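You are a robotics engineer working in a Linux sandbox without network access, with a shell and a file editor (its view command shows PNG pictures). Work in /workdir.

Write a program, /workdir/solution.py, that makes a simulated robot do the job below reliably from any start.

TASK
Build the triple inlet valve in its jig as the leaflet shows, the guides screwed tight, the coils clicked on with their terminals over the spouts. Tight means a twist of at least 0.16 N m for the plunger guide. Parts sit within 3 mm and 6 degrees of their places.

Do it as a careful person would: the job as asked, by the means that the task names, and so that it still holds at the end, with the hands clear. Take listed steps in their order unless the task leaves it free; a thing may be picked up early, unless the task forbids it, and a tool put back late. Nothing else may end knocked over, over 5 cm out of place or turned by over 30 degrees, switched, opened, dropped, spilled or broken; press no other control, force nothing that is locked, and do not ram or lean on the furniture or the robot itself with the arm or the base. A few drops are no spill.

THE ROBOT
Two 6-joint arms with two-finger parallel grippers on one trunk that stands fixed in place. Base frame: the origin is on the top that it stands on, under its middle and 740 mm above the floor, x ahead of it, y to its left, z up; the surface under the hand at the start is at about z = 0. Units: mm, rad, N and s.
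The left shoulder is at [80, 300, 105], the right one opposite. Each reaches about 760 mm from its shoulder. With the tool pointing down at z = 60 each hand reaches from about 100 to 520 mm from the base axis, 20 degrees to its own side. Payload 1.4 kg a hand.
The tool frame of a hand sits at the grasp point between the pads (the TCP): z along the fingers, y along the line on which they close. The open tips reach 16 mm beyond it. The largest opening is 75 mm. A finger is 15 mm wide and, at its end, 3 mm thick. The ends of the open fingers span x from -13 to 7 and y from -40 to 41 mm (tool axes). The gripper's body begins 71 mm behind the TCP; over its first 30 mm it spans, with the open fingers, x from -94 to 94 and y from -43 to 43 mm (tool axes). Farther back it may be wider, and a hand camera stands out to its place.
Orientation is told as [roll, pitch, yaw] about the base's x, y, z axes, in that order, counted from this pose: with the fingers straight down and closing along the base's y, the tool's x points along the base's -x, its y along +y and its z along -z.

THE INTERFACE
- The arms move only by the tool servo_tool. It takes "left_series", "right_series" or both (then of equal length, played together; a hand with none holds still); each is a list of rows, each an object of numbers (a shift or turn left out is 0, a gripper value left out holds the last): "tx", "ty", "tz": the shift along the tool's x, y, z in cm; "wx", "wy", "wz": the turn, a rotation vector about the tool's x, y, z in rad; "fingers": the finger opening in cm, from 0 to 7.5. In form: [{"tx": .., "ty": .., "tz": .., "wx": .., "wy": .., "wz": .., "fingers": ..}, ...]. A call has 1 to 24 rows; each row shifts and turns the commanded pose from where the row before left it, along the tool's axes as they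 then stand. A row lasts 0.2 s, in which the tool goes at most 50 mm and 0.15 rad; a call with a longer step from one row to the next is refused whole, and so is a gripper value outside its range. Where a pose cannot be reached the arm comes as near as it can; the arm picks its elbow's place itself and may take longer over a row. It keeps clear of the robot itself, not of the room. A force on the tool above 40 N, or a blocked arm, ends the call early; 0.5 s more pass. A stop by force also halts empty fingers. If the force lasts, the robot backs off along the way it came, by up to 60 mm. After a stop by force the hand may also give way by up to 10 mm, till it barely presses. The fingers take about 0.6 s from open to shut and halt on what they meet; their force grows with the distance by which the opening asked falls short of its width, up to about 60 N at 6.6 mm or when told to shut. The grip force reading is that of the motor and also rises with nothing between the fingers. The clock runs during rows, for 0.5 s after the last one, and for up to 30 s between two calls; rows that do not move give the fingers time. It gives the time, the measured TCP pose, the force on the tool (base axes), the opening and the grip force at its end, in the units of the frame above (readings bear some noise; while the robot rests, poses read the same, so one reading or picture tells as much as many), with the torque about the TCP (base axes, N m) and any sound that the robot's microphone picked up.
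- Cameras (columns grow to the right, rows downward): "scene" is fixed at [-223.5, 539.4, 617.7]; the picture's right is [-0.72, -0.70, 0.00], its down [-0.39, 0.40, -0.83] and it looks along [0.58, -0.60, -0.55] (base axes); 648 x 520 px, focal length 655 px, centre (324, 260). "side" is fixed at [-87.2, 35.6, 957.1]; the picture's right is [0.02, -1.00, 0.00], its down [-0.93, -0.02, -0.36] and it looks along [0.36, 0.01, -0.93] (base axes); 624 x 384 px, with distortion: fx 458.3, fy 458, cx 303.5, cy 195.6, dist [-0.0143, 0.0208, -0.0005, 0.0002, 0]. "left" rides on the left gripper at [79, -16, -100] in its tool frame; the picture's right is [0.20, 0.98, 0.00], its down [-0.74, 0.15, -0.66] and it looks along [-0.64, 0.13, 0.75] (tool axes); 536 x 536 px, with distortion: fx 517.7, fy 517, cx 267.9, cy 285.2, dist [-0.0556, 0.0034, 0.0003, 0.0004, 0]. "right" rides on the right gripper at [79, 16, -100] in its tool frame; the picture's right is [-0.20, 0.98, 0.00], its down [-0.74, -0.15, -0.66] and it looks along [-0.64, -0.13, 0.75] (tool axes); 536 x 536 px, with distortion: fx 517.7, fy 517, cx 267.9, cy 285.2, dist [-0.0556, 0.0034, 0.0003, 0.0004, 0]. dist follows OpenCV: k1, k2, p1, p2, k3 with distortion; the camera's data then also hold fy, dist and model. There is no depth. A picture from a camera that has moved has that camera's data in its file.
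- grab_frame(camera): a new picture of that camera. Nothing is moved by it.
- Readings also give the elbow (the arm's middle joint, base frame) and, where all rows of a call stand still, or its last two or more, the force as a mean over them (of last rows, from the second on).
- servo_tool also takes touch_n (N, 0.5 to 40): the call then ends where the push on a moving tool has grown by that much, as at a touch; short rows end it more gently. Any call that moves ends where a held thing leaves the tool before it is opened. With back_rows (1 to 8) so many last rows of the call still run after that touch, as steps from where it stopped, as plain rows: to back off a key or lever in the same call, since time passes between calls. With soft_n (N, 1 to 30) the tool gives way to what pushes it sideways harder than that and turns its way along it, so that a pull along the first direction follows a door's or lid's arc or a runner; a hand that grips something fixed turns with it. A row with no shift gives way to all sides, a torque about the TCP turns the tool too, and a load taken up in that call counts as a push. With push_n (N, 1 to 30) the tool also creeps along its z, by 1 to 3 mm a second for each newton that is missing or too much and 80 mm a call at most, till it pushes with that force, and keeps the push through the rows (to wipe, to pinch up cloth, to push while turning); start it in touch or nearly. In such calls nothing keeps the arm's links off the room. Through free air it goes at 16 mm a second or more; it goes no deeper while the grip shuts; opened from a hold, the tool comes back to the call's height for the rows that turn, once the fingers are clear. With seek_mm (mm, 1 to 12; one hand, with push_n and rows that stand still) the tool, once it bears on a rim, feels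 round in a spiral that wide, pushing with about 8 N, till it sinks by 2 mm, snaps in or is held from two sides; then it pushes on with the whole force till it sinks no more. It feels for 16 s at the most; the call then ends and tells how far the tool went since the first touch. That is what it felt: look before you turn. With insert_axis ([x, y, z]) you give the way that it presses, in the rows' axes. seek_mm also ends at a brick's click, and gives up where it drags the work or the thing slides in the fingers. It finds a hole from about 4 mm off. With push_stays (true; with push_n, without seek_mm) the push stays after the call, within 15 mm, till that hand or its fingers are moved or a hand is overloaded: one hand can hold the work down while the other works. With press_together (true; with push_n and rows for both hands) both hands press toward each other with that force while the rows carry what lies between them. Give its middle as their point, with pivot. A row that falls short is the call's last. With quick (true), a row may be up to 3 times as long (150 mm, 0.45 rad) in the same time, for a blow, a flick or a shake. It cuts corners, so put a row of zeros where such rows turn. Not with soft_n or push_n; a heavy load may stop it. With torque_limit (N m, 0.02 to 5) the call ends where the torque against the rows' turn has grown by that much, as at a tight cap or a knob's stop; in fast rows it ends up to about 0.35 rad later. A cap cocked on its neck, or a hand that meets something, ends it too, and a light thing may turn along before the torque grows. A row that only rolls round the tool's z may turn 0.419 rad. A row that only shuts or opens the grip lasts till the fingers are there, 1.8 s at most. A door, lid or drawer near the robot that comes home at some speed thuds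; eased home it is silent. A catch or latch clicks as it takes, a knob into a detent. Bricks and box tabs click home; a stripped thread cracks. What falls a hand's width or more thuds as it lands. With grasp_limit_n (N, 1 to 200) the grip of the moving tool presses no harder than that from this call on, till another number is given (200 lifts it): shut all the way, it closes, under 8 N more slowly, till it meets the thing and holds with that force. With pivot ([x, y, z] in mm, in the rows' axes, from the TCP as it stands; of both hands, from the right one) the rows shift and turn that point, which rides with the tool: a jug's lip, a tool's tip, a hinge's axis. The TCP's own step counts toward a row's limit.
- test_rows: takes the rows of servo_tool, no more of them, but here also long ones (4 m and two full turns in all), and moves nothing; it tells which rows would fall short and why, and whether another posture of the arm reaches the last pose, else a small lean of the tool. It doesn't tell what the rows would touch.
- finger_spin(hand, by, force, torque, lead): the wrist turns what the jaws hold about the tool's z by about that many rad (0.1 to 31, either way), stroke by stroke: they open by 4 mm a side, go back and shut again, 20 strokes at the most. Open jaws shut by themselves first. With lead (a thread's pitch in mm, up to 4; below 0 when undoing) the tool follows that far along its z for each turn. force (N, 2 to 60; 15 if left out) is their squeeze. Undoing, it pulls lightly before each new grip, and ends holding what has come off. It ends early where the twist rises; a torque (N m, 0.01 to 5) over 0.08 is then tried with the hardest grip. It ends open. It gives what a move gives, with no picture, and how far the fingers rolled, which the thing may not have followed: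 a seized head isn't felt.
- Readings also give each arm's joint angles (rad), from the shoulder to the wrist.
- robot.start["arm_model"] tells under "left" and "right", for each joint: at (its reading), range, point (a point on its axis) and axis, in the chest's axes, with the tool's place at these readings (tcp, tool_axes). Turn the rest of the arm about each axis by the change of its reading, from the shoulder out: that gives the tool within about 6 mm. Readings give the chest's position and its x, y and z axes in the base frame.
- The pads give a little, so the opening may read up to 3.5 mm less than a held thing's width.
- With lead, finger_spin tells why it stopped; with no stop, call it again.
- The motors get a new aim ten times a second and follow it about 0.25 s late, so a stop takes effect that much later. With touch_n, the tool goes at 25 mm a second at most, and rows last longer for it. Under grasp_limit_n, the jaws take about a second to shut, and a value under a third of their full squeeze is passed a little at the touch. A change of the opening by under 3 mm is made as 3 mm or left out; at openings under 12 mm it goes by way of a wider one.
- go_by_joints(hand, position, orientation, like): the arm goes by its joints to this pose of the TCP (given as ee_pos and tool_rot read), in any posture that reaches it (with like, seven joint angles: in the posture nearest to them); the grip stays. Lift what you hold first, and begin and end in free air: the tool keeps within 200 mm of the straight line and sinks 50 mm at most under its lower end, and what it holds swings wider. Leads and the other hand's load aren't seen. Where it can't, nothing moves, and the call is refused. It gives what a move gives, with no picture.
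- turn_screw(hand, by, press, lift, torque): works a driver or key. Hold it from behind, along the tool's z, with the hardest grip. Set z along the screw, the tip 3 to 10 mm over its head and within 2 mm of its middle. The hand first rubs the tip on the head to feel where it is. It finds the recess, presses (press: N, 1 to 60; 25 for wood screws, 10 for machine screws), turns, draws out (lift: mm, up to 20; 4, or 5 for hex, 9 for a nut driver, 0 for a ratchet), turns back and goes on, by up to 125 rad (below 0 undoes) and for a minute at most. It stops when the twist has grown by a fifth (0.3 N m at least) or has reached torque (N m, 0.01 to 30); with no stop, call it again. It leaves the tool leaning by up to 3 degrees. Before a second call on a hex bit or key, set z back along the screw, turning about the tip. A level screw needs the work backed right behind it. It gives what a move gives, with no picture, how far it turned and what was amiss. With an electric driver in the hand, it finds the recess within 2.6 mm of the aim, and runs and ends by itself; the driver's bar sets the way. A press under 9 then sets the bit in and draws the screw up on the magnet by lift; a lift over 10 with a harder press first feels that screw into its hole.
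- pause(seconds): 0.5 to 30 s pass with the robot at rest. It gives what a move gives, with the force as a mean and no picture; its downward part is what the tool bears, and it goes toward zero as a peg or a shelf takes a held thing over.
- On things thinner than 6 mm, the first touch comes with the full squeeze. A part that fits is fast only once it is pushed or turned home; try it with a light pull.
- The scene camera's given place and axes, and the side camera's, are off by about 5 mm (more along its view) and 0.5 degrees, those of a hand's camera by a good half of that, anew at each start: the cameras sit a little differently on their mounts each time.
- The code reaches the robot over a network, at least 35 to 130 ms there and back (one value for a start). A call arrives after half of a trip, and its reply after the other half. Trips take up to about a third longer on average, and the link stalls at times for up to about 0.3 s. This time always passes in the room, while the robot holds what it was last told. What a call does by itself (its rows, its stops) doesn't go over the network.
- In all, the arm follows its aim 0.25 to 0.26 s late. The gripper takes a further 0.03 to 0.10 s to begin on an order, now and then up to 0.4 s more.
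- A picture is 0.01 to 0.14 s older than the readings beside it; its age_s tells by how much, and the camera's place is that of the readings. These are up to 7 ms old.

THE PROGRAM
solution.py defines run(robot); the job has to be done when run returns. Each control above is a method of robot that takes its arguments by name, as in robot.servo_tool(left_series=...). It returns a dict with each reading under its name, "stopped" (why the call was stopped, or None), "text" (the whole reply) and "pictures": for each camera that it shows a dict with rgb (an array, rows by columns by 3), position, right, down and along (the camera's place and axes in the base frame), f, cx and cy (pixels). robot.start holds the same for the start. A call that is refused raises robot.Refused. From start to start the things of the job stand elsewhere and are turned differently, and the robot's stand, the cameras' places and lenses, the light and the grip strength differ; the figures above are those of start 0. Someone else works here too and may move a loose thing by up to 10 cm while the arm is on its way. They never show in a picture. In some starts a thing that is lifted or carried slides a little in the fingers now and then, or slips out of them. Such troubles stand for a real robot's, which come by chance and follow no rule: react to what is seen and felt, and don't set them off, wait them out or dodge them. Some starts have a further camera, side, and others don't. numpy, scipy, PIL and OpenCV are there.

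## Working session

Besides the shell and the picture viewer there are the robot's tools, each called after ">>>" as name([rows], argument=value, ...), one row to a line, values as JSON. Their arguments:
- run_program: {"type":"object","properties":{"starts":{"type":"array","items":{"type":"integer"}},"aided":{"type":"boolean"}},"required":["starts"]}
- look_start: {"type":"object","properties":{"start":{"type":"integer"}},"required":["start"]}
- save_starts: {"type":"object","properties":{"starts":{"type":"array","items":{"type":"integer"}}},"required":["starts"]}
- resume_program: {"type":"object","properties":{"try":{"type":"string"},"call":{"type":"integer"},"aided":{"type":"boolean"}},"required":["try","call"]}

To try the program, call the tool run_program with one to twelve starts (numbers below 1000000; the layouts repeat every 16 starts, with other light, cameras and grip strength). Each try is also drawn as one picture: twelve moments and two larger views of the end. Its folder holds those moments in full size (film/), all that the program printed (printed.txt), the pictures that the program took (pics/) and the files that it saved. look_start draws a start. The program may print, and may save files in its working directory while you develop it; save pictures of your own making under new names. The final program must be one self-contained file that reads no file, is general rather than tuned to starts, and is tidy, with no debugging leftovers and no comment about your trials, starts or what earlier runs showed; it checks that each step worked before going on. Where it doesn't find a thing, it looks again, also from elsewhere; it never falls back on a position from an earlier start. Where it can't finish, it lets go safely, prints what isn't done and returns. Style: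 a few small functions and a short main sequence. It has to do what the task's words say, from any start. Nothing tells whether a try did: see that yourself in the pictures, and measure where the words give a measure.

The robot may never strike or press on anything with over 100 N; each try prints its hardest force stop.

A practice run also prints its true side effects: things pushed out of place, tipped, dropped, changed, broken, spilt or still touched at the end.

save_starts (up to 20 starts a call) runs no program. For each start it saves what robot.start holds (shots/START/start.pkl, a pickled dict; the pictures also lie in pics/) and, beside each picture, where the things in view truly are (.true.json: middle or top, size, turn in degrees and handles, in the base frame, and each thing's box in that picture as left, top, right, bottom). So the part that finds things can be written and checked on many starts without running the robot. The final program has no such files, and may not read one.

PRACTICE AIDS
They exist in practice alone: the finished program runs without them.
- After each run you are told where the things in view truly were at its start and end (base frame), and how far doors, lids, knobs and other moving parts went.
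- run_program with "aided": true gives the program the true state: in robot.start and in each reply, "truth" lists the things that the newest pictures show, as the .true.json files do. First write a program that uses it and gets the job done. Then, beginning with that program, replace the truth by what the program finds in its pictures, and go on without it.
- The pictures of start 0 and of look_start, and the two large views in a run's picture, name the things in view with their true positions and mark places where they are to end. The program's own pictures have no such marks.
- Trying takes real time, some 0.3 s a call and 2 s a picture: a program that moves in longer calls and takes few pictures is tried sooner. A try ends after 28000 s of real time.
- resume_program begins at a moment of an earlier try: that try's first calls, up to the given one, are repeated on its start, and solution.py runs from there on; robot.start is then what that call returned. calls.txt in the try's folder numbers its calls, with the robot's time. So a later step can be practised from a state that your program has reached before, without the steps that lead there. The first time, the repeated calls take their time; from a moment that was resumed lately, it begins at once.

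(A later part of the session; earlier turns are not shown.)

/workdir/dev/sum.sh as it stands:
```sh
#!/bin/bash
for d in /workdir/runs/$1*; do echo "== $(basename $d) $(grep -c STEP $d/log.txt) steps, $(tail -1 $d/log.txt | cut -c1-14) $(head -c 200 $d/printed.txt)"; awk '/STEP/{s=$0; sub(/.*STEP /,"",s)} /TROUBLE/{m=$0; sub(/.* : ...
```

>>> run_program(starts=[41,43,44,45,46,47,50,52,72,58,51,48])

```text
start 41: the program ran to its end; ended at 213 s after 99 calls; force stops 0; side effects: none; picture: runs/029_start41/film.png
truly, at the start (base frame, mm): valve body middle [456.0, 186.0, 17.0], turned -20.0 degrees; diaphragm middle [199.0, 27.0, 10.0], turned -116.0 degrees; plunger middle [275.0, -165.0, 20.0], turned -90.0 degrees; diaphragm middle [383.0, -58.0, 10.0], turned 122.0 degrees; plunger middle [315.0, -165.0, 20.0], turned -90.0 degrees; diaphragm middle [418.0, 9.0, 10.0], turned -103.0 degrees; plunger middle [355.0, -165.0, 20.0], turned -90.0 degrees; plunger guide middle [262.0, -380.0, 14.0], turned -96.0 degrees; coil middle [76.0, -64.0, 12.0], turned -6.0 degrees; plunger guide middle [439.0, -102.0, 14.0], turned -127.0 degrees; coil middle [179.0, -197.0, 12.0], turned 88.0 degrees; plunger guide middle [377.0, -281.0, 14.0], turned 129.0 degrees; coil middle [465.0, -164.0, 12.0], turned 1.0 degrees; leaflet middle [646.0, -111.0, 133.0], turned -97.0 degrees
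truly, at the end (base frame, mm): valve body middle [303.0, 0.0, 25.0], turned -90.0 degrees; diaphragm middle [199.0, 27.0, 10.0], turned -116.0 degrees; plunger middle [275.0, -165.0, 20.0], turned -90.0 degrees; diaphragm middle [383.0, -58.0, 10.0], turned 122.0 degrees; plunger middle [315.0, -165.0, 20.0], turned -90.0 degrees; diaphragm middle [418.0, 9.0, 10.0], turned -103.0 degrees; plunger guide middle [262.0, -380.0, 14.0], turned -96.0 degrees; coil middle [76.0, -64.0, 12.0], turned -6.0 degrees; plunger guide middle [439.0, -102.0, 14.0], turned -127.0 degrees; coil middle [179.0, -197.0, 12.0], turned 88.0 degrees; plunger guide middle [377.0, -281.0, 14.0], turned 129.0 degrees; coil middle [465.0, -164.0, 12.0], turned 1.0 degrees; leaflet middle [646.0, -111.0, 133.0], turned -97.0 degrees
CRASH

start 43: the program ran to its end; ended at 253 s after 121 calls; force stops 0; side effects: none; picture: runs/029_start43/film.png
truly, at the start (base frame, mm): valve body middle [213.0, 186.0, 17.0], turned 142.0 degrees; diaphragm middle [249.0, 53.0, 10.0], turned 89.0 degrees; plunger middle [275.0, -265.0, 20.0], turned -90.0 degrees; diaphragm middle [192.0, 37.0, 10.0], turned -105.0 degrees; plunger middle [315.0, -265.0, 20.0], turned -90.0 degrees; diaphragm middle [374.0, 88.0, 10.0], turned 124.0 degrees; plunger middle [355.0, -265.0, 20.0], turned -90.0 degrees; plunger guide middle [253.0, -459.0, 14.0], turned 14.0 degrees; coil middle [424.0, -542.0, 12.0], turned 26.0 degrees; plunger guide middle [389.0, -58.0, 14.0], turned -171.0 degrees; coil middle [503.0, -325.0, 12.0], turned -110.0 degrees; plunger guide middle [449.0, -175.0, 14.0], turned -96.0 degrees; coil middle [342.0, -383.0, 12.0], turned -3.0 degrees; leaflet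 middle [642.0, 5.0, 133.0], turned -86.0 degrees
truly, at the end (base frame, mm): valve body middle [303.0, -100.0, 25.0], turned -90.0 degrees; diaphragm middle [249.0, 53.0, 10.0], turned 89.0 degrees; plunger middle [275.0, -265.0, 20.0], turned -90.0 degrees; diaphragm middle [192.0, 37.0, 10.0], turned -105.0 degrees; plunger middle [315.0, -265.0, 20.0], turned -90.0 degrees; diaphragm middle [374.0, 88.0, 10.0], turned 124.0 degrees; plunger guide middle [253.0, -459.0, 14.0], turned 14.0 degrees; coil middle [424.0, -542.0, 12.0], turned 26.0 degrees; plunger guide middle [389.0, -58.0, 14.0], turned -171.0 degrees; coil middle [503.0, -325.0, 12.0], turned -110.0 degrees; plunger guide middle [449.0, -175.0, 14.0], turned -96.0 degrees; coil middle [342.0, -383.0, 12.0], turned -3.0 degrees; leaflet middle [642.0, 5.0, 133.0], turned -86.0 degrees
CRASH

start 44: the program ran to its end; ended at 221 s after 101 calls; force stops 0; side effects: none; picture: runs/029_start44/film.png
truly, at the start (base frame, mm): valve body middle [389.0, 187.0, 17.0], turned 88.0 degrees; diaphragm middle [185.0, -125.0, 10.0], turned -138.0 degrees; diaphragm middle [417.0, 49.0, 10.0], turned 75.0 degrees; plunger middle [315.0, -265.0, 20.0], turned -90.0 degrees; diaphragm middle [393.0, -24.0, 10.0], turned 110.0 degrees; plunger middle [355.0, -265.0, 20.0], turned -90.0 degrees; plunger guide middle [268.0, -537.0, 14.0], turned 114.0 degrees; coil middle [436.0, -383.0, 12.0], turned 27.0 degrees; plunger guide middle [406.0, -171.0, 14.0], turned 161.0 degrees; coil middle [308.0, -485.0, 12.0], turned -75.0 degrees; plunger guide middle [189.0, -251.0, 14.0], turned -91.0 degrees; coil middle [120.0, -465.0, 12.0], turned -116.0 degrees; leaflet middle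 [626.0, -30.0, 133.0], turned -100.0 degrees
truly, at the end (base frame, mm): valve body middle [304.0, -100.0, 25.0], turned -90.0 degrees; diaphragm middle [185.0, -125.0, 10.0], turned -138.0 degrees; diaphragm middle [417.0, 49.0, 10.0], turned 75.0 degrees; diaphragm middle [393.0, -24.0, 10.0], turned 110.0 degrees; plunger guide middle [268.0, -537.0, 14.0], turned 114.0 degrees; coil middle [436.0, -383.0, 12.0], turned 27.0 degrees; plunger guide middle [406.0, -171.0, 14.0], turned 161.0 degrees; coil middle [308.0, -485.0, 12.0], turned -75.0 degrees; plunger guide middle [189.0, -251.0, 14.0], turned -91.0 degrees; coil middle [120.0, -465.0, 12.0], turned -116.0 degrees; leaflet middle [626.0, -30.0, 133.0], turned -100.0 degrees
CRASH

start 45: the program ran to its end; ended at 248 s after 116 calls; force stops 0; side effects: none; picture: runs/029_start45/film.png
truly, at the start (base frame, mm): valve body middle [164.0, -84.0, 17.0], turned 139.0 degrees; diaphragm middle [306.0, 86.0, 10.0], turned -129.0 degrees; plunger middle [275.0, -215.0, 20.0], turned -90.0 degrees; diaphragm middle [379.0, 308.0, 10.0], turned -48.0 degrees; plunger middle [315.0, -215.0, 20.0], turned -90.0 degrees; diaphragm middle [459.0, -143.0, 10.0], turned 169.0 degrees; plunger middle [355.0, -215.0, 20.0], turned -90.0 degrees; plunger guide middle [575.0, -315.0, 14.0], turned -26.0 degrees; coil middle [458.0, -309.0, 12.0], turned 98.0 degrees; plunger guide middle [381.0, -69.0, 14.0], turned 156.0 degrees; coil middle [279.0, -284.0, 12.0], turned -90.0 degrees; plunger guide middle [307.0, -435.0, 14.0], turned 156.0 degrees; coil middle [453.0, -189.0, 12.0], turned -91.0 degrees; leaflet middle [618.0, -20.0, 133.0], turned -94.0 degrees
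truly, at the end (base frame, mm): valve body middle [303.0, -51.0, 25.0], turned -90.0 degrees; diaphragm middle [306.0, 86.0, 10.0], turned -129.0 degrees; plunger middle [275.0, -215.0, 20.0], turned -90.0 degrees; diaphragm middle [379.0, 308.0, 10.0], turned -48.0 degrees; plunger middle [315.0, -215.0, 20.0], turned -90.0 degrees; diaphragm middle [459.0, -143.0, 10.0], turned 169.0 degrees; plunger guide middle [575.0, -315.0, 14.0], turned -26.0 degrees; coil middle [458.0, -309.0, 12.0], turned 98.0 degrees; plunger guide middle [381.0, -69.0, 14.0], turned 156.0 degrees; coil middle [279.0, -284.0, 12.0], turned -90.0 degrees; plunger guide middle [307.0, -435.0, 14.0], turned 156.0 degrees; coil middle [453.0, -189.0, 12.0], turned -91.0 degrees; leaflet middle [618.0, -20.0, 133.0], turned -94.0 degrees
CRASH

start 46: the program ran to its end; ended at 251 s after 107 calls; force stops 0; side effects: none; picture: runs/029_start46/film.png
truly, at the start (base frame, mm): valve body middle [188.0, 391.0, 17.0], turned 11.0 degrees; diaphragm middle [375.0, 394.0, 10.0], turned -174.0 degrees; plunger middle [275.0, 35.0, 20.0], turned -90.0 degrees; diaphragm middle [222.0, 554.0, 10.0], turned 121.0 degrees; plunger middle [315.0, 35.0, 20.0], turned -90.0 degrees; diaphragm middle [316.0, 553.0, 10.0], turned 73.0 degrees; plunger middle [355.0, 35.0, 20.0], turned -90.0 degrees; plunger guide middle [81.0, 95.0, 14.0], turned 116.0 degrees; coil middle [200.0, 124.0, 12.0], turned -126.0 degrees; plunger guide middle [178.0, -16.0, 14.0], turned 154.0 degrees; coil middle [456.0, -55.0, 12.0], turned -175.0 degrees; plunger guide middle [98.0, -29.0, 14.0], turned -41.0 degrees; coil middle [320.0, -142.0, 12.0], turned 77.0 degrees; leaflet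 middle [554.0, 214.0, 133.0], turned -91.0 degrees
truly, at the end (base frame, mm): valve body middle [303.0, 200.0, 25.0], turned -90.0 degrees; diaphragm middle [375.0, 394.0, 10.0], turned -174.0 degrees; plunger middle [275.0, 35.0, 20.0], turned -90.0 degrees; diaphragm middle [222.0, 554.0, 10.0], turned 121.0 degrees; plunger middle [315.0, 35.0, 20.0], turned -90.0 degrees; diaphragm middle [316.0, 553.0, 10.0], turned 73.0 degrees; plunger middle [355.0, 35.0, 20.0], turned -90.0 degrees; plunger guide middle [81.0, 95.0, 14.0], turned 116.0 degrees; coil middle [200.0, 124.0, 12.0], turned -126.0 degrees; plunger guide middle [178.0, -16.0, 14.0], turned 154.0 degrees; coil middle [456.0, -55.0, 12.0], turned -175.0 degrees; plunger guide middle [98.0, -29.0, 14.0], turned -41.0 degrees; coil middle [320.0, -142.0, 12.0], turned 77.0 degrees; leaflet middle [554.0, 214.0, 133.0], turned -91.0 degrees
CRASH

start 47: the program ran to its end; ended at 205 s after 94 calls; force stops 0; side effects: none; picture: runs/029_start47/film.png
truly, at the start (base frame, mm): valve body middle [345.0, 313.0, 17.0], turned -78.0 degrees; diaphragm middle [455.0, 171.0, 10.0], turned 167.0 degrees; plunger middle [275.0, -165.0, 20.0], turned -90.0 degrees; diaphragm middle [512.0, 310.0, 10.0], turned 180.0 degrees; plunger middle [315.0, -165.0, 20.0], turned -90.0 degrees; diaphragm middle [444.0, -29.0, 10.0], turned -174.0 degrees; plunger middle [355.0, -165.0, 20.0], turned -90.0 degrees; plunger guide middle [508.0, -277.0, 14.0], turned 140.0 degrees; coil middle [484.0, -112.0, 12.0], turned -170.0 degrees; plunger guide middle [361.0, -303.0, 14.0], turned -36.0 degrees; coil middle [242.0, -392.0, 12.0], turned 17.0 degrees; plunger guide middle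 [452.0, 92.0, 14.0], turned -62.0 degrees; coil middle [203.0, -254.0, 12.0], turned -65.0 degrees; leaflet middle [629.0, 52.0, 133.0], turned -91.0 degrees
truly, at the end (base frame, mm): valve body middle [304.0, 0.0, 25.0], turned -90.0 degrees; diaphragm middle [455.0, 171.0, 10.0], turned 167.0 degrees; diaphragm middle [512.0, 310.0, 10.0], turned 180.0 degrees; diaphragm middle [444.0, -29.0, 10.0], turned -174.0 degrees; plunger guide middle [508.0, -277.0, 14.0], turned 140.0 degrees; coil middle [484.0, -112.0, 12.0], turned -170.0 degrees; plunger guide middle [361.0, -303.0, 14.0], turned -36.0 degrees; coil middle [242.0, -392.0, 12.0], turned 17.0 degrees; plunger guide middle [452.0, 92.0, 14.0], turned -62.0 degrees; coil middle [203.0, -254.0, 12.0], turned -65.0 degrees; leaflet middle [629.0, 52.0, 133.0], turned -91.0 degrees
CRASH

start 50: the program ran to its end; ended at 244 s after 108 calls; force stops 0; side effects: none; picture: runs/029_start50/film.png
truly, at the start (base frame, mm): valve body middle [423.0, 353.0, 17.0], turned -105.0 degrees; diaphragm middle [283.0, 233.0, 10.0], turned 108.0 degrees; plunger middle [225.0, -115.0, 20.0], turned -90.0 degrees; diaphragm middle [403.0, 176.0, 10.0], turned 159.0 degrees; plunger middle [265.0, -115.0, 20.0], turned -90.0 degrees; diaphragm middle [96.0, 35.0, 10.0], turned -30.0 degrees; plunger middle [305.0, -115.0, 20.0], turned -90.0 degrees; plunger guide middle [376.0, -94.0, 14.0], turned 155.0 degrees; coil middle [148.0, -60.0, 12.0], turned -132.0 degrees; plunger guide middle [182.0, 97.0, 14.0], turned 102.0 degrees; coil middle [36.0, -130.0, 12.0], turned -119.0 degrees; plunger guide middle [348.0, -340.0, 14.0], turned 142.0 degrees; coil middle [456.0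, -48.0, 12.0], turned -155.0 degrees; leaflet middle [619.0, 65.0, 133.0], turned -91.0 degrees
truly, at the end (base frame, mm): valve body middle [253.0, 51.0, 25.0], turned -90.0 degrees; diaphragm middle [283.0, 233.0, 10.0], turned 108.0 degrees; plunger middle [225.0, -115.0, 20.0], turned -90.0 degrees; diaphragm middle [403.0, 176.0, 10.0], turned 159.0 degrees; plunger middle [265.0, -115.0, 20.0], turned -90.0 degrees; diaphragm middle [96.0, 35.0, 10.0], turned -30.0 degrees; plunger middle [305.0, -115.0, 20.0], turned -90.0 degrees; plunger guide middle [376.0, -94.0, 14.0], turned 155.0 degrees; coil middle [148.0, -60.0, 12.0], turned -132.0 degrees; plunger guide middle [182.0, 97.0, 14.0], turned 102.0 degrees; coil middle [36.0, -130.0, 12.0], turned -119.0 degrees; plunger guide middle [348.0, -340.0, 14.0], turned 142.0 degrees; coil middle [456.0, -48.0, 12.0], turned -155.0 degrees; leaflet middle [619.0, 65.0, 133.0], turned -91.0 degrees
CRASH

start 52: the program ran to its end; ended at 245 s after 110 calls; force stops 0; side effects: none; picture: runs/029_start52/film.png
truly, at the start (base frame, mm): valve body middle [197.0, -95.0, 17.0], turned -167.0 degrees; diaphragm middle [82.0, -109.0, 10.0], turned -164.0 degrees; plunger middle [275.0, -365.0, 20.0], turned -90.0 degrees; diaphragm middle [310.0, 134.0, 10.0], turned 68.0 degrees; plunger middle [315.0, -365.0, 20.0], turned -90.0 degrees; diaphragm middle [413.0, -216.0, 10.0], turned -114.0 degrees; plunger middle [355.0, -365.0, 20.0], turned -90.0 degrees; plunger guide middle [447.0, -366.0, 14.0], turned 171.0 degrees; coil middle [279.0, -478.0, 12.0], turned 12.0 degrees; plunger guide middle [230.0, -205.0, 14.0], turned -48.0 degrees; coil middle [159.0, -319.0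, 12.0], turned -66.0 degrees; plunger guide middle [45.0, -463.0, 14.0], turned -61.0 degrees; coil middle [396.0, -425.0, 12.0], turned -111.0 degrees; leaflet middle [612.0, -110.0, 133.0], turned -97.0 degrees
truly, at the end (base frame, mm): valve body middle [304.0, -200.0, 25.0], turned -90.0 degrees; diaphragm middle [82.0, -109.0, 10.0], turned -164.0 degrees; plunger middle [275.0, -365.0, 20.0], turned -90.0 degrees; diaphragm middle [310.0, 134.0, 10.0], turned 68.0 degrees; plunger middle [315.0, -365.0, 20.0], turned -90.0 degrees; diaphragm middle [413.0, -216.0, 10.0], turned -114.0 degrees; plunger middle [355.0, -365.0, 20.0], turned -90.0 degrees; plunger guide middle [447.0, -366.0, 14.0], turned 171.0 degrees; coil middle [279.0, -478.0, 12.0], turned 12.0 degrees; plunger guide middle [228.0, -206.0, 14.0], turned -73.0 degrees; coil middle [159.0, -319.0, 12.0], turned -66.0 degrees; plunger guide middle [45.0, -463.0, 14.0], turned -61.0 degrees; coil middle [396.0, -425.0, 12.0], turned -111.0 degrees; leaflet middle [612.0, -110.0, 133.0], turned -97.0 degrees
CRASH

start 72: the program ran to its end; ended at 63 s after 32 calls; force stops 0; side effects: none; picture: runs/029_start72/film.png
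truly, at the start (base frame, mm): valve body middle [30.0, 473.0, 17.0], turned 152.0 degrees; diaphragm middle [316.0, 237.0, 10.0], turned 172.0 degrees; diaphragm middle [5.0, 228.0, 10.0], turned 106.0 degrees; diaphragm middle [302.0, 300.0, 10.0], turned 43.0 degrees; plunger guide middle [457.0, -153.0, 14.0], turned -46.0 degrees; coil middle [113.0, -3.0, 12.0], turned -141.0 degrees; plunger guide middle [370.0, -190.0, 14.0], turned -49.0 degrees; coil middle [321.0, -31.0, 12.0], turned -39.0 degrees; plunger guide middle [134.0, -115.0, 14.0], turned -140.0 degrees; coil middle [316.0, 150.0, 12.0], turned 24.0 degrees; leaflet middle [466.0, 283.0, 133.0], turned -91.0 degrees
truly, at the end (base frame, mm): valve body middle [30.0, 473.0, 17.0], turned 152.0 degrees; diaphragm middle [316.0, 237.0, 10.0], turned 172.0 degrees; diaphragm middle [5.0, 228.0, 10.0], turned 106.0 degrees; diaphragm middle [302.0, 300.0, 10.0], turned 43.0 degrees; plunger guide middle [457.0, -153.0, 14.0], turned -46.0 degrees; coil middle [113.0, -3.0, 12.0], turned -141.0 degrees; plunger guide middle [370.0, -190.0, 14.0], turned -49.0 degrees; coil middle [321.0, -31.0, 12.0], turned -39.0 degrees; plunger guide middle [134.0, -115.0, 14.0], turned -140.0 degrees; coil middle [316.0, 150.0, 12.0], turned 24.0 degrees; leaflet middle [466.0, 283.0, 133.0], turned -91.0 degrees
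Stopped, as the jig, the rack or the leaflet is not in sight. Not done: put the valve body in the jig; put in the right diaphragm; put in the middle diaphragm; put in the left diaphragm; put in the right plunger; put in the middle plunger; put in the left plunger; set on the right guide; screw the right guide tight; set on the middle guide; screw the middle guide tight; set on the left guide; screw the left guide tight; click on the right coil; click on the middle coil; click on the left coil

start 58: the program ran to its end; ended at 209 s after 103 calls; force stops 0; side effects: none; picture: runs/029_start58/film.png
truly, at the start (base frame, mm): valve body middle [175.0, 102.0, 17.0], turned -165.0 degrees; diaphragm middle [176.0, -20.0, 10.0], turned 155.0 degrees; plunger middle [275.0, -265.0, 20.0], turned -90.0 degrees; diaphragm middle [227.0, 203.0, 10.0], turned -49.0 degrees; plunger middle [315.0, -265.0, 20.0], turned -90.0 degrees; diaphragm middle [365.0, 42.0, 10.0], turned 91.0 degrees; plunger middle [355.0, -265.0, 20.0], turned -90.0 degrees; plunger guide middle [441.0, -12.0, 14.0], turned 8.0 degrees; coil middle [397.0, -195.0, 12.0], turned 155.0 degrees; plunger guide middle [242.0, -143.0, 17.0], turned -48.0 degrees; coil middle [394.0, -361.0, 12.0], turned -23.0 degrees; plunger guide middle [177.0, -356.0, 14.0], turned 25.0 degrees; coil middle [251.0, -493.0, 12.0], turned -70.0 degrees; leaflet middle [661.0, -29.0, 133.0], turned -87.0 degrees
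truly, at the end (base frame, mm): valve body middle [303.0, -100.0, 25.0], turned -90.0 degrees; diaphragm middle [176.0, -20.0, 10.0], turned 155.0 degrees; plunger middle [275.0, -265.0, 20.0], turned -90.0 degrees; diaphragm middle [227.0, 203.0, 10.0], turned -49.0 degrees; plunger middle [315.0, -265.0, 20.0], turned -90.0 degrees; diaphragm middle [365.0, 42.0, 10.0], turned 91.0 degrees; plunger middle [355.0, -265.0, 20.0], turned -90.0 degrees; plunger guide middle [441.0, -12.0, 14.0], turned 8.0 degrees; coil middle [397.0, -195.0, 12.0], turned 155.0 degrees; plunger guide middle [242.0, -143.0, 17.0], turned -48.0 degrees; coil middle [394.0, -361.0, 12.0], turned -23.0 degrees; plunger guide middle [177.0, -356.0, 14.0], turned 25.0 degrees; coil middle [251.0, -493.0, 12.0], turned -70.0 degrees; leaflet middle [661.0, -29.0, 133.0], turned -87.0 degrees
CRASH

start 51: the program ran to its end; ended at 236 s after 115 calls; force stops 0; side effects: none; picture: runs/029_start51/film.png
truly, at the start (base frame, mm): valve body middle [213.0, 322.0, 17.0], turned -136.0 degrees; diaphragm middle [413.0, 40.0, 10.0], turned 57.0 degrees; plunger middle [275.0, -265.0, 20.0], turned -90.0 degrees; diaphragm middle [429.0, -25.0, 10.0], turned 20.0 degrees; plunger middle [315.0, -265.0, 20.0], turned -90.0 degrees; diaphragm middle [344.0, 202.0, 10.0], turned -14.0 degrees; plunger middle [355.0, -265.0, 20.0], turned -90.0 degrees; plunger guide middle [184.0, -193.0, 14.0], turned -146.0 degrees; coil middle [258.0, -346.0, 12.0], turned -125.0 degrees; plunger guide middle [210.0, 14.0, 14.0], turned -159.0 degrees; coil middle [476.0, -351.0, 12.0], turned -16.0 degrees; plunger guide middle [443.0, -500.0, 14.0], turned 111.0 degrees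; coil middle [422.0, -102.0, 12.0], turned -100.0 degrees; leaflet middle [623.0, -166.0, 133.0], turned -86.0 degrees
truly, at the end (base frame, mm): valve body middle [304.0, -100.0, 25.0], turned -89.0 degrees; diaphragm middle [413.0, 40.0, 10.0], turned 57.0 degrees; plunger middle [275.0, -265.0, 20.0], turned -90.0 degrees; diaphragm middle [429.0, -25.0, 10.0], turned 20.0 degrees; plunger middle [315.0, -265.0, 20.0], turned -90.0 degrees; diaphragm middle [344.0, 202.0, 10.0], turned -14.0 degrees; plunger middle [355.0, -265.0, 20.0], turned -90.0 degrees; plunger guide middle [184.0, -193.0, 14.0], turned -146.0 degrees; coil middle [258.0, -346.0, 12.0], turned -125.0 degrees; plunger guide middle [210.0, 14.0, 14.0], turned -159.0 degrees; coil middle [476.0, -351.0, 12.0], turned -16.0 degrees; plunger guide middle [443.0, -500.0, 14.0], turned 111.0 degrees; coil middle [422.0, -102.0, 12.0], turned -100.0 degrees; leaflet middle [623.0, -166.0, 133.0], turned -86.0 degrees
CRASH

start 48: the program ran to its end; ended at 266 s after 113 calls; force stops 0; side effects: none; picture: runs/029_start48/film.png
truly, at the start (base frame, mm): valve body middle [411.0, 148.0, 17.0], turned 88.0 degrees; diaphragm middle [306.0, 261.0, 10.0], turned 57.0 degrees; plunger middle [225.0, -215.0, 20.0], turned -90.0 degrees; diaphragm middle [341.0, 316.0, 10.0], turned 179.0 degrees; plunger middle [265.0, -215.0, 20.0], turned -90.0 degrees; diaphragm middle [85.0, -32.0, 10.0], turned 27.0 degrees; plunger middle [305.0, -215.0, 20.0], turned -90.0 degrees; plunger guide middle [2.0, -111.0, 14.0], turned 14.0 degrees; coil middle [375.0, -294.0, 12.0], turned 89.0 degrees; plunger guide middle [343.0, 16.0, 14.0], turned -43.0 degrees; coil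 middle [105.0, -134.0, 12.0], turned -143.0 degrees; plunger guide middle [148.0, -72.0, 14.0], turned -95.0 degrees; coil middle [253.0, -328.0, 12.0], turned 144.0 degrees; leaflet middle [601.0, -79.0, 133.0], turned -91.0 degrees
truly, at the end (base frame, mm): valve body middle [254.0, -50.0, 25.0], turned -90.0 degrees; diaphragm middle [306.0, 261.0, 10.0], turned 57.0 degrees; plunger middle [225.0, -215.0, 20.0], turned -90.0 degrees; diaphragm middle [341.0, 316.0, 10.0], turned 179.0 degrees; plunger middle [265.0, -215.0, 20.0], turned -90.0 degrees; diaphragm middle [85.0, -32.0, 10.0], turned 27.0 degrees; plunger middle [305.0, -215.0, 20.0], turned -90.0 degrees; plunger guide middle [2.0, -111.0, 14.0], turned 14.0 degrees; coil middle [375.0, -294.0, 12.0], turned 89.0 degrees; plunger guide middle [343.0, 16.0, 14.0], turned -43.0 degrees; coil middle [105.0, -134.0, 12.0], turned -143.0 degrees; plunger guide middle [148.0, -72.0, 14.0], turned -95.0 degrees; coil middle [253.0, -328.0, 12.0], turned 144.0 degrees; leaflet middle [601.0, -79.0, 133.0], turned -91.0 degrees
CRASH
```

```bash
cd /workdir; dev/sum.sh 029
```

```text
== 029_start41 3 steps, [  99   268s]  CRASH
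    _P(open(f'state_{_S["n"]}.pkl','wb')).dump(cell); note('CHECKPOINT',tag)
    ~~~~~~~~~~~~~~~~~~~~~~~~~~~~~~~~~~~~~~~~~~^^^^^^
_pickle.PicklingError: Can't pickle <class '<run_path>.Grip'>: import of module '<run_path>' failed

[  99   268s] END
== 029_start43 3 steps, [ 121   323s]  CRASH
    _P(open(f'state_{_S["n"]}.pkl','wb')).dump(cell); note('CHECKPOINT',tag)
    ~~~~~~~~~~~~~~~~~~~~~~~~~~~~~~~~~~~~~~~~~~^^^^^^
_pickle.PicklingError: Can't pickle <class '<run_path>.Grip'>: import of module '<run_path>' failed

[ 121   323s] END
== 029_start44 3 steps, [ 101   285s]  CRASH
    _P(open(f'state_{_S["n"]}.pkl','wb')).dump(cell); note('CHECKPOINT',tag)
    ~~~~~~~~~~~~~~~~~~~~~~~~~~~~~~~~~~~~~~~~~~^^^^^^
_pickle.PicklingError: Can't pickle <class '<run_path>.Grip'>: import of module '<run_path>' failed

[ 101   285s] END
== 029_start45 3 steps, [ 116   283s]  CRASH
    _P(open(f'state_{_S["n"]}.pkl','wb')).dump(cell); note('CHECKPOINT',tag)
    ~~~~~~~~~~~~~~~~~~~~~~~~~~~~~~~~~~~~~~~~~~^^^^^^
_pickle.PicklingError: Can't pickle <class '<run_path>.Grip'>: import of module '<run_path>' failed

[ 116   283s] END
== 029_start46 3 steps, [ 107   286s]  CRASH
    _P(open(f'state_{_S["n"]}.pkl','wb')).dump(cell); note('CHECKPOINT',tag)
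    ~~~~~~~~~~~~~~~~~~~~~~~~~~~~~~~~~~~~~~~~~~^^^^^^
_pickle.PicklingError: Can't pickle <class '<run_path>.Grip'>: import of module '<run_path>' failed

[ 107   286s] END
== 029_start47 3 steps, [  94   261s]  CRASH
[  68   210s] fit_body () :: a place on the table cannot be seen
    _P(open(f'state_{_S["n"]}.pkl','wb')).dump(cell); note('CHECKPOINT',tag)
    ~~~~~~~~~~~~~~~~~~~~~~~~~~~~~~~~~~~~~~~~~~^^^^^^
_pickle.PicklingError: Can't pickle <class '<run_path>.Grip'>: import of module '<run_path>' failed

[  94   261s] END
== 029_start48 3 steps, [ 113   332s]  CRASH
    _P(open(f'state_{_S["n"]}.pkl','wb')).dump(cell); note('CHECKPOINT',tag)
    ~~~~~~~~~~~~~~~~~~~~~~~~~~~~~~~~~~~~~~~~~~^^^^^^
_pickle.PicklingError: Can't pickle <class '<run_path>.Grip'>: import of module '<run_path>' failed

[ 113   332s] END
== 029_start50 3 steps, [ 108   264s]  CRASH
    _P(open(f'state_{_S["n"]}.pkl','wb')).dump(cell); note('CHECKPOINT',tag)
    ~~~~~~~~~~~~~~~~~~~~~~~~~~~~~~~~~~~~~~~~~~^^^^^^
_pickle.PicklingError: Can't pickle <class '<run_path>.Grip'>: import of module '<run_path>' failed

[ 108   264s] END
== 029_start51 3 steps, [ 115   299s]  CRASH
    _P(open(f'state_{_S["n"]}.pkl','wb')).dump(cell); note('CHECKPOINT',tag)
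    ~~~~~~~~~~~~~~~~~~~~~~~~~~~~~~~~~~~~~~~~~~^^^^^^
_pickle.PicklingError: Can't pickle <class '<run_path>.Grip'>: import of module '<run_path>' failed

[ 115   299s] END
== 029_start52 3 steps, [ 110   275s]  CRASH
    _P(open(f'state_{_S["n"]}.pkl','wb')).dump(cell); note('CHECKPOINT',tag)
    ~~~~~~~~~~~~~~~~~~~~~~~~~~~~~~~~~~~~~~~~~~^^^^^^
_pickle.PicklingError: Can't pickle <class '<run_path>.Grip'>: import of module '<run_path>' failed

[ 110   275s] END
== 029_start58 3 steps, [ 103   258s]  CRASH
    _P(open(f'state_{_S["n"]}.pkl','wb')).dump(cell); note('CHECKPOINT',tag)
    ~~~~~~~~~~~~~~~~~~~~~~~~~~~~~~~~~~~~~~~~~~^^^^^^
_pickle.PicklingError: Can't pickle <class '<run_path>.Grip'>: import of module '<run_path>' failed

[ 103   258s] END
== 029_start72 0 steps, [  32    78s]  Stopped, as the jig, the rack or the leaflet is not in sight. Not done: put the valve body in the jig; put in the right diaphragm; put in the middle diaphragm; put in the left diaphragm; put in the ri
[  30    74s]  :: the jig, the rack or the leaflet is not in sight
```

```bash
cd /workdir && ls && wc -l src/*.py && cat build.py && cat dev/x_log.py && cat dev/x_full.py dev/st.py dev/sum.sh
```

```text
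build.py
dev
pics
runs
shots
solution.py
src
start0
  113 src/a_geom.py
  102 src/b_solid.py
  106 src/c_view.py
  136 src/d_parts.py
   57 src/e_chain.py
  184 src/f_arm.py
  228 src/g_room.py
  132 src/h_measure.py
  108 src/i_survey.py
  137 src/j_search.py
  132 src/k_handle.py
  116 src/l_task.py
  174 src/m_main.py
 1725 total
import sys,glob,base64,zlib
mods=sorted(glob.glob('/workdir/src/[a-z]_*.py'))
s=''.join(open(f).read() for f in mods)
res='RESUME=None\n'
for t in sys.argv[1:]:
    if '@' in t:
        r,n=t.split('@'); d=glob.glob(f'/workdir/runs/{r}*')[0]
        res=f"RESUME=({base64.b64encode(zlib.compress(open(f'{d}/state_{n}.pkl','rb').read()))!r},{n})\n"
    else: s+='\n\n'+open(f'/workdir/dev/{t}.py').read()
if sys.argv[1:]: s+='\n'+res
open('/workdir/solution.py','w').write(s.rstrip('\n')+'\n')
compile(s,'solution.py','exec'); print(len(s.split('\n')),'lines')
import pickle,time,os,traceback
np.set_printoptions(suppress=True,precision=2,linewidth=200)
_f=open('log.txt','w'); _t0=time.time(); _S=dict(n=0,pic=0,truth=None,clock=0,depth=0); os.makedirs('o',exist_ok=True)
def note(*a): print(f"[{_S['n']:4d} {time.time()-_t0:5.0f}s]"+' '*_S['depth'],*a,file=_f,flush=True)
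def six(v): return '('+' '.join(f'{x:.1f}' for x in np.r_[v[:3],np.degrees(v[3:])])+')'
class Spy:
    def __init__(s,r): s.r=r; s.start=r.start; s.Refused=r.Refused
    def __getattr__(s,k):
        def f(**a):
            r=getattr(s.r,k)(**a); _S['n']+=1
            if r.get('truth'): _S['truth']=r['truth']
            if k=='grab_frame': _S['raw']=r['pictures'][a['camera']]
            else:
                extra=[l for l in r['text'].split('\n') if not l.startswith(('left_','right_','chest','clock','truth')) and l.strip() and 'joints allow' not in l]
                if r.get('stopped') or extra: note('   >>',k,{x:y for x,y in a.items() if 'series' not in x},r.get('stopped'),' | '.join(extra)[:330])
            return r
        return f
_measure=measure
def measure(cell,arm,view,thing,*a,**k):
    thing.fit=None; ok=_measure(cell,arm,view,thing,*a,**k)
    if not hasattr(view,'im'):
        view.im=cv2.resize(np.uint8(255*(view.rgb[:,:,::-1]/255).clip(0,1)**.7),None,fx=1.5,fy=1.5,interpolation=cv2.INTER_CUBIC); view.n=_S['n']; view.keep=[]
    if thing.fit:
        fit,score,ch,doubt,m,scr=thing.fit
        note(f"  see {thing.kind.name[:9]}{'*' if thing.holder else ''} {'ok' if ok else 'NO'} s={score:.2f} {'WIDE' if doubt else ''}",six(ch))
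        for p in view.outline(thing.parts,fit,scr,gap=4)[1]: cv2.circle(view.im,tuple(np.int32((p*1.5+.25)*16)),13,(255,0,255) if ok else (0,0,255),-1,cv2.LINE_AA,4)
        view.keep.append((thing.kind.name,thing.kind is LYING_GUIDE,bool(thing.holder),fit,score,ok))
        cv2.imwrite(f'o/{view.n:04d}.jpg',view.im[::-1,::-1],[1,88])
        pickle.dump(dict(pic={**_S['raw'],'rgb':cv2.imencode('.jpg',_S['raw']['rgb'],[1,95])[1]},fits=view.keep,mount=arm.mount,opening=arm.opening,hand=arm.hand,tool=arm.tool),open(f'o/{view.n:04d}.pkl','wb'))
    else: note('  see',thing.kind.name,'out of view')
    return ok
_settle=Arm.settle
def _s(self,goal,*a,**k):
    n=_S['n']; e=lambda:six(np.r_[apply(self.tool,k.get('point',(0,0,16)))-apply(goal,k.get('point',(0,0,16))),as_step(self.tool@inv(goal))[3:]]); e0=e()
    r=_settle(self,goal,*a,**k); note('  settle',e0,'->',e(),_S['n']-n); return r
Arm.settle=_s
_glide=Arm.glide
def _g(self,goal,*a,**k):
    r=_glide(self,goal,*a,**k); note('  glide',goal[:3,3].round(0),'err',six(np.r_[self.tool[:3,3]-goal[:3,3],as_step(self.tool@inv(goal))[3:]]),'F',self.reply[self.hand+'_force']); return r
Arm.glide=_g
_sf=Arm.set_fingers
def _sf2(self,o,*a,**k):
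    p=self.tool[:3,3]; r=_sf(self,o,*a,**k); note('  fingers',o,'->',self.opening,self.reply[self.hand+'_grip_force'],'crept',self.tool[:3,3]-p); return r
Arm.set_fingers=_sf2
def _d(x):
    if isinstance(x,Thing): return f'{x.kind.name}@{x.middle.round(0)}'
    if isinstance(x,Arm): return x.hand
    if isinstance(x,(str,int,float)): return str(x)[:12]
    if isinstance(x,np.ndarray) and x.shape==(6,): return str(x)
    return ''
def traced(name):
    f=globals()[name]
    def g(*a,**k):
        note(name,*filter(None,map(_d,a))); _S['depth']+=1
        try: return f(*a,**k)
        except Trouble as e: note('!! TROUBLE in',name,':',e); raise
        finally: _S['depth']-=1
    globals()[name]=g
def truth_things(cell):
    T={}
    for t in cell.robot.start['truth']: T[(t['name'],*t['centre'])]=t
    pl=np.array([t['centre'] for t in T.values() if t['name']=='plunger']); c=pl.mean(0)
    cell.add(JIG,shift(c[0]-10,c[1]+165),np.eye(6)*1e-10); cell.add(RACK,shift(c[0],c[1]),spread(5,5,.1,.1,.1,2))
    for t in T.values():
        P=shift(*t['centre'][:2])@turn(Z*(t['yaw']+90)*DEG); n=t['name']
        if n=='leaflet': cell.add(LEAFLET,P,ON_TABLE)
        elif n=='plunger': cell.add(PLUNGER,P@shift(z=5),spread(5,5,.3,1,1,1))
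        elif n=='plunger guide': cell.add(LYING_GUIDE,P@turn(Z*-90*DEG)@shift(-17.5),ON_TABLE)
        elif n=='coil': cell.add(COIL,P@shift(7),ON_TABLE)
        elif n=='diaphragm': cell.add(DIAPHRAGM,P,ON_TABLE)
        else: cell.add(BODY,P@shift(1),ON_TABLE)
def say_truth(cell,*names):
    for cam in ('side',): cell.robot.grab_frame(camera=cam)
    j=cell.all(JIG)[0].pose[:3,3]
    note('TRUTH',[(t['name'],t['centre'],t['yaw'],t['tilt']) for t in _S['truth'] if t['name'] in names and abs(t['centre'][0]-j[0])<40 and abs(t['centre'][1]-j[1])<90])
import io,base64,zlib
_names={id(v):k for k,v in list(globals().items()) if isinstance(v,(Kind,type)) and (isinstance(v,Kind) or k in('Cell','Arm','Thing','Belief','Chain'))}
class _P(pickle.Pickler):
    def persistent_id(s,o): return 'robot' if isinstance(o,Spy) else _names.get(id(o))
def checkpoint(cell,tag):
    for t in cell.belief.owners: t.fit=t.fits=None
    for a in cell.arms: a.reply={k:v for k,v in a.reply.items() if k!='pictures'}
    _P(open(f'state_{_S["n"]}.pkl','wb')).dump(cell); note('CHECKPOINT',tag)
def restore(robot,text,n):
    spy=Spy(robot); _S['n']=n
    class U(pickle.Unpickler):
        def persistent_load(s,k): return spy if k=='robot' else globals()[k]
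    return U(io.BytesIO(zlib.decompress(base64.b64decode(text)))).load()
for n in 'survey calibrate find_parts search_at'.split(): traced(n)
_id=identify
def identify(cell,arm,view,kind,place):
    n=len(cell.belief.owners); t0=time.time(); r=_id(cell,arm,view,kind,place); t=cell.belief.owners[n]; cam=arm.tool@arm.mount
    note('identify',kind.name,place.round(),r,f'{time.time()-t0:.1f}s',sorted({f'{s:.2f}@{kind.rests.index(k)}:{np.degrees(yaw_of(a)):.0f}' for s,k,a in t.fits})[::-1]); return r
def report(cell):
    T={}
    for t in cell.robot.start['truth']: T[(t['name'],*t['centre'])]=t
    for th in cell.things:
        c=[t for t in T.values() if t['name']==th.kind.name]
        if not c: note('REPORT',th.kind.name,th.middle.round(),round(np.degrees(yaw_of(th.pose)),1)); continue
        t=min(c,key=lambda t:norm(th.middle-t['centre'])); note('REPORT',th.kind.name,th.middle.round(),(th.middle-t['centre']).round(),'' if th.kind.is_round else round((np.degrees(yaw_of(th.pose))-t['yaw']-(0 if th.kind is LYING_GUIDE else 90)+180)%360-180))

for n in 'reach_for close_on pick let_go set_down fetch stand_up insert screw_on tighten click take confirm free_hands put_away comb_table'.split(): traced(n)
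_off=offset_from
def offset_from(thing,seat):
    r=_off(thing,seat)
    if sys._getframe(1).f_code.co_name in('insert','confirm','screw_on'): note('   offset',(thing.world-seat)[:3,3],f'yaw {np.degrees(yaw_of(inv(seat)@thing.world)):.1f}')
    return r
import sys
_swing=swing
def swing(arm,guide,angles,*a,**k):
    r=_swing(arm,guide,angles,*a,**k); note('   swing',np.degrees(angles[[0,-1]]).round(),r,'tq',arm.reply[arm.hand+'_torque'],'F',arm.reply[arm.hand+'_force'],arm.opening); return r
_persist=persist
def persist(cell,action,arguments):
    note('STEP',action.__name__,arguments); _S['cell']=cell; checkpoint(cell,action.__name__); r=_persist(cell,action,arguments); return r
_run=run
def run(robot):
  global Cell,survey,STEPS
  try:
    if RESUME:
        cell=restore(robot,*RESUME); Cell=lambda r:cell; survey=lambda c:None; STEPS=STEPS[getattr(cell,'stepno',0):]; _run(cell.robot)
    else: _run(Spy(robot))
  except Exception: note(traceback.format_exc()); print('CRASH')
  note('END')
_p2=persist
def persist(cell,action,arguments):
    cell.stepno=getattr(cell,'stepno',0); r=_p2(cell,action,arguments); cell.stepno+=1; return r
_follow=Arm.follow
def _fo(self,path,*a,**k):
    q=self.q; r=_follow(self,path,*a,**k)
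    if not r and 'out of reach' in self.reply['text']: note('FOLLOW failed',q,'->',np.array(path),'at',self.q,self.reply[self.hand+'_joint angles'])
    return r
Arm.follow=_fo
exec(open('/workdir/dev/lib.py').read())
def state(run,n):
    class U(pickle.Unpickler):
        def persistent_load(s,k): return None if k=='robot' else globals()[k]
    c=U(open(glob.glob(f'/workdir/runs/{run}*')[0]+f'/state_{n}.pkl','rb')).load()
    c.margins=1.0; return c
#!/bin/bash
for d in /workdir/runs/$1*; do echo "== $(basename $d) $(grep -c STEP $d/log.txt) steps, $(tail -1 $d/log.txt | cut -c1-14) $(head -c 200 $d/printed.txt)"; awk '/STEP/{s=$0; sub(/.*STEP /,"",s)} /TROUBLE/{m=$0; sub(/.* : /,"",m); if(m!=last||$2!=ln) print substr($0,1,13),s,"::",m; last=m; ln=$2} />>/&&!/torque grew/&&!/heard: snap *$/{m=$0; sub(/.*>> /,"",m); print substr($0,1,13),s,">>",substr(m,1,170)}' $d/log.txt | head -${2:-14}; grep -A40 Traceback $d/log.txt | tail -5; done
```

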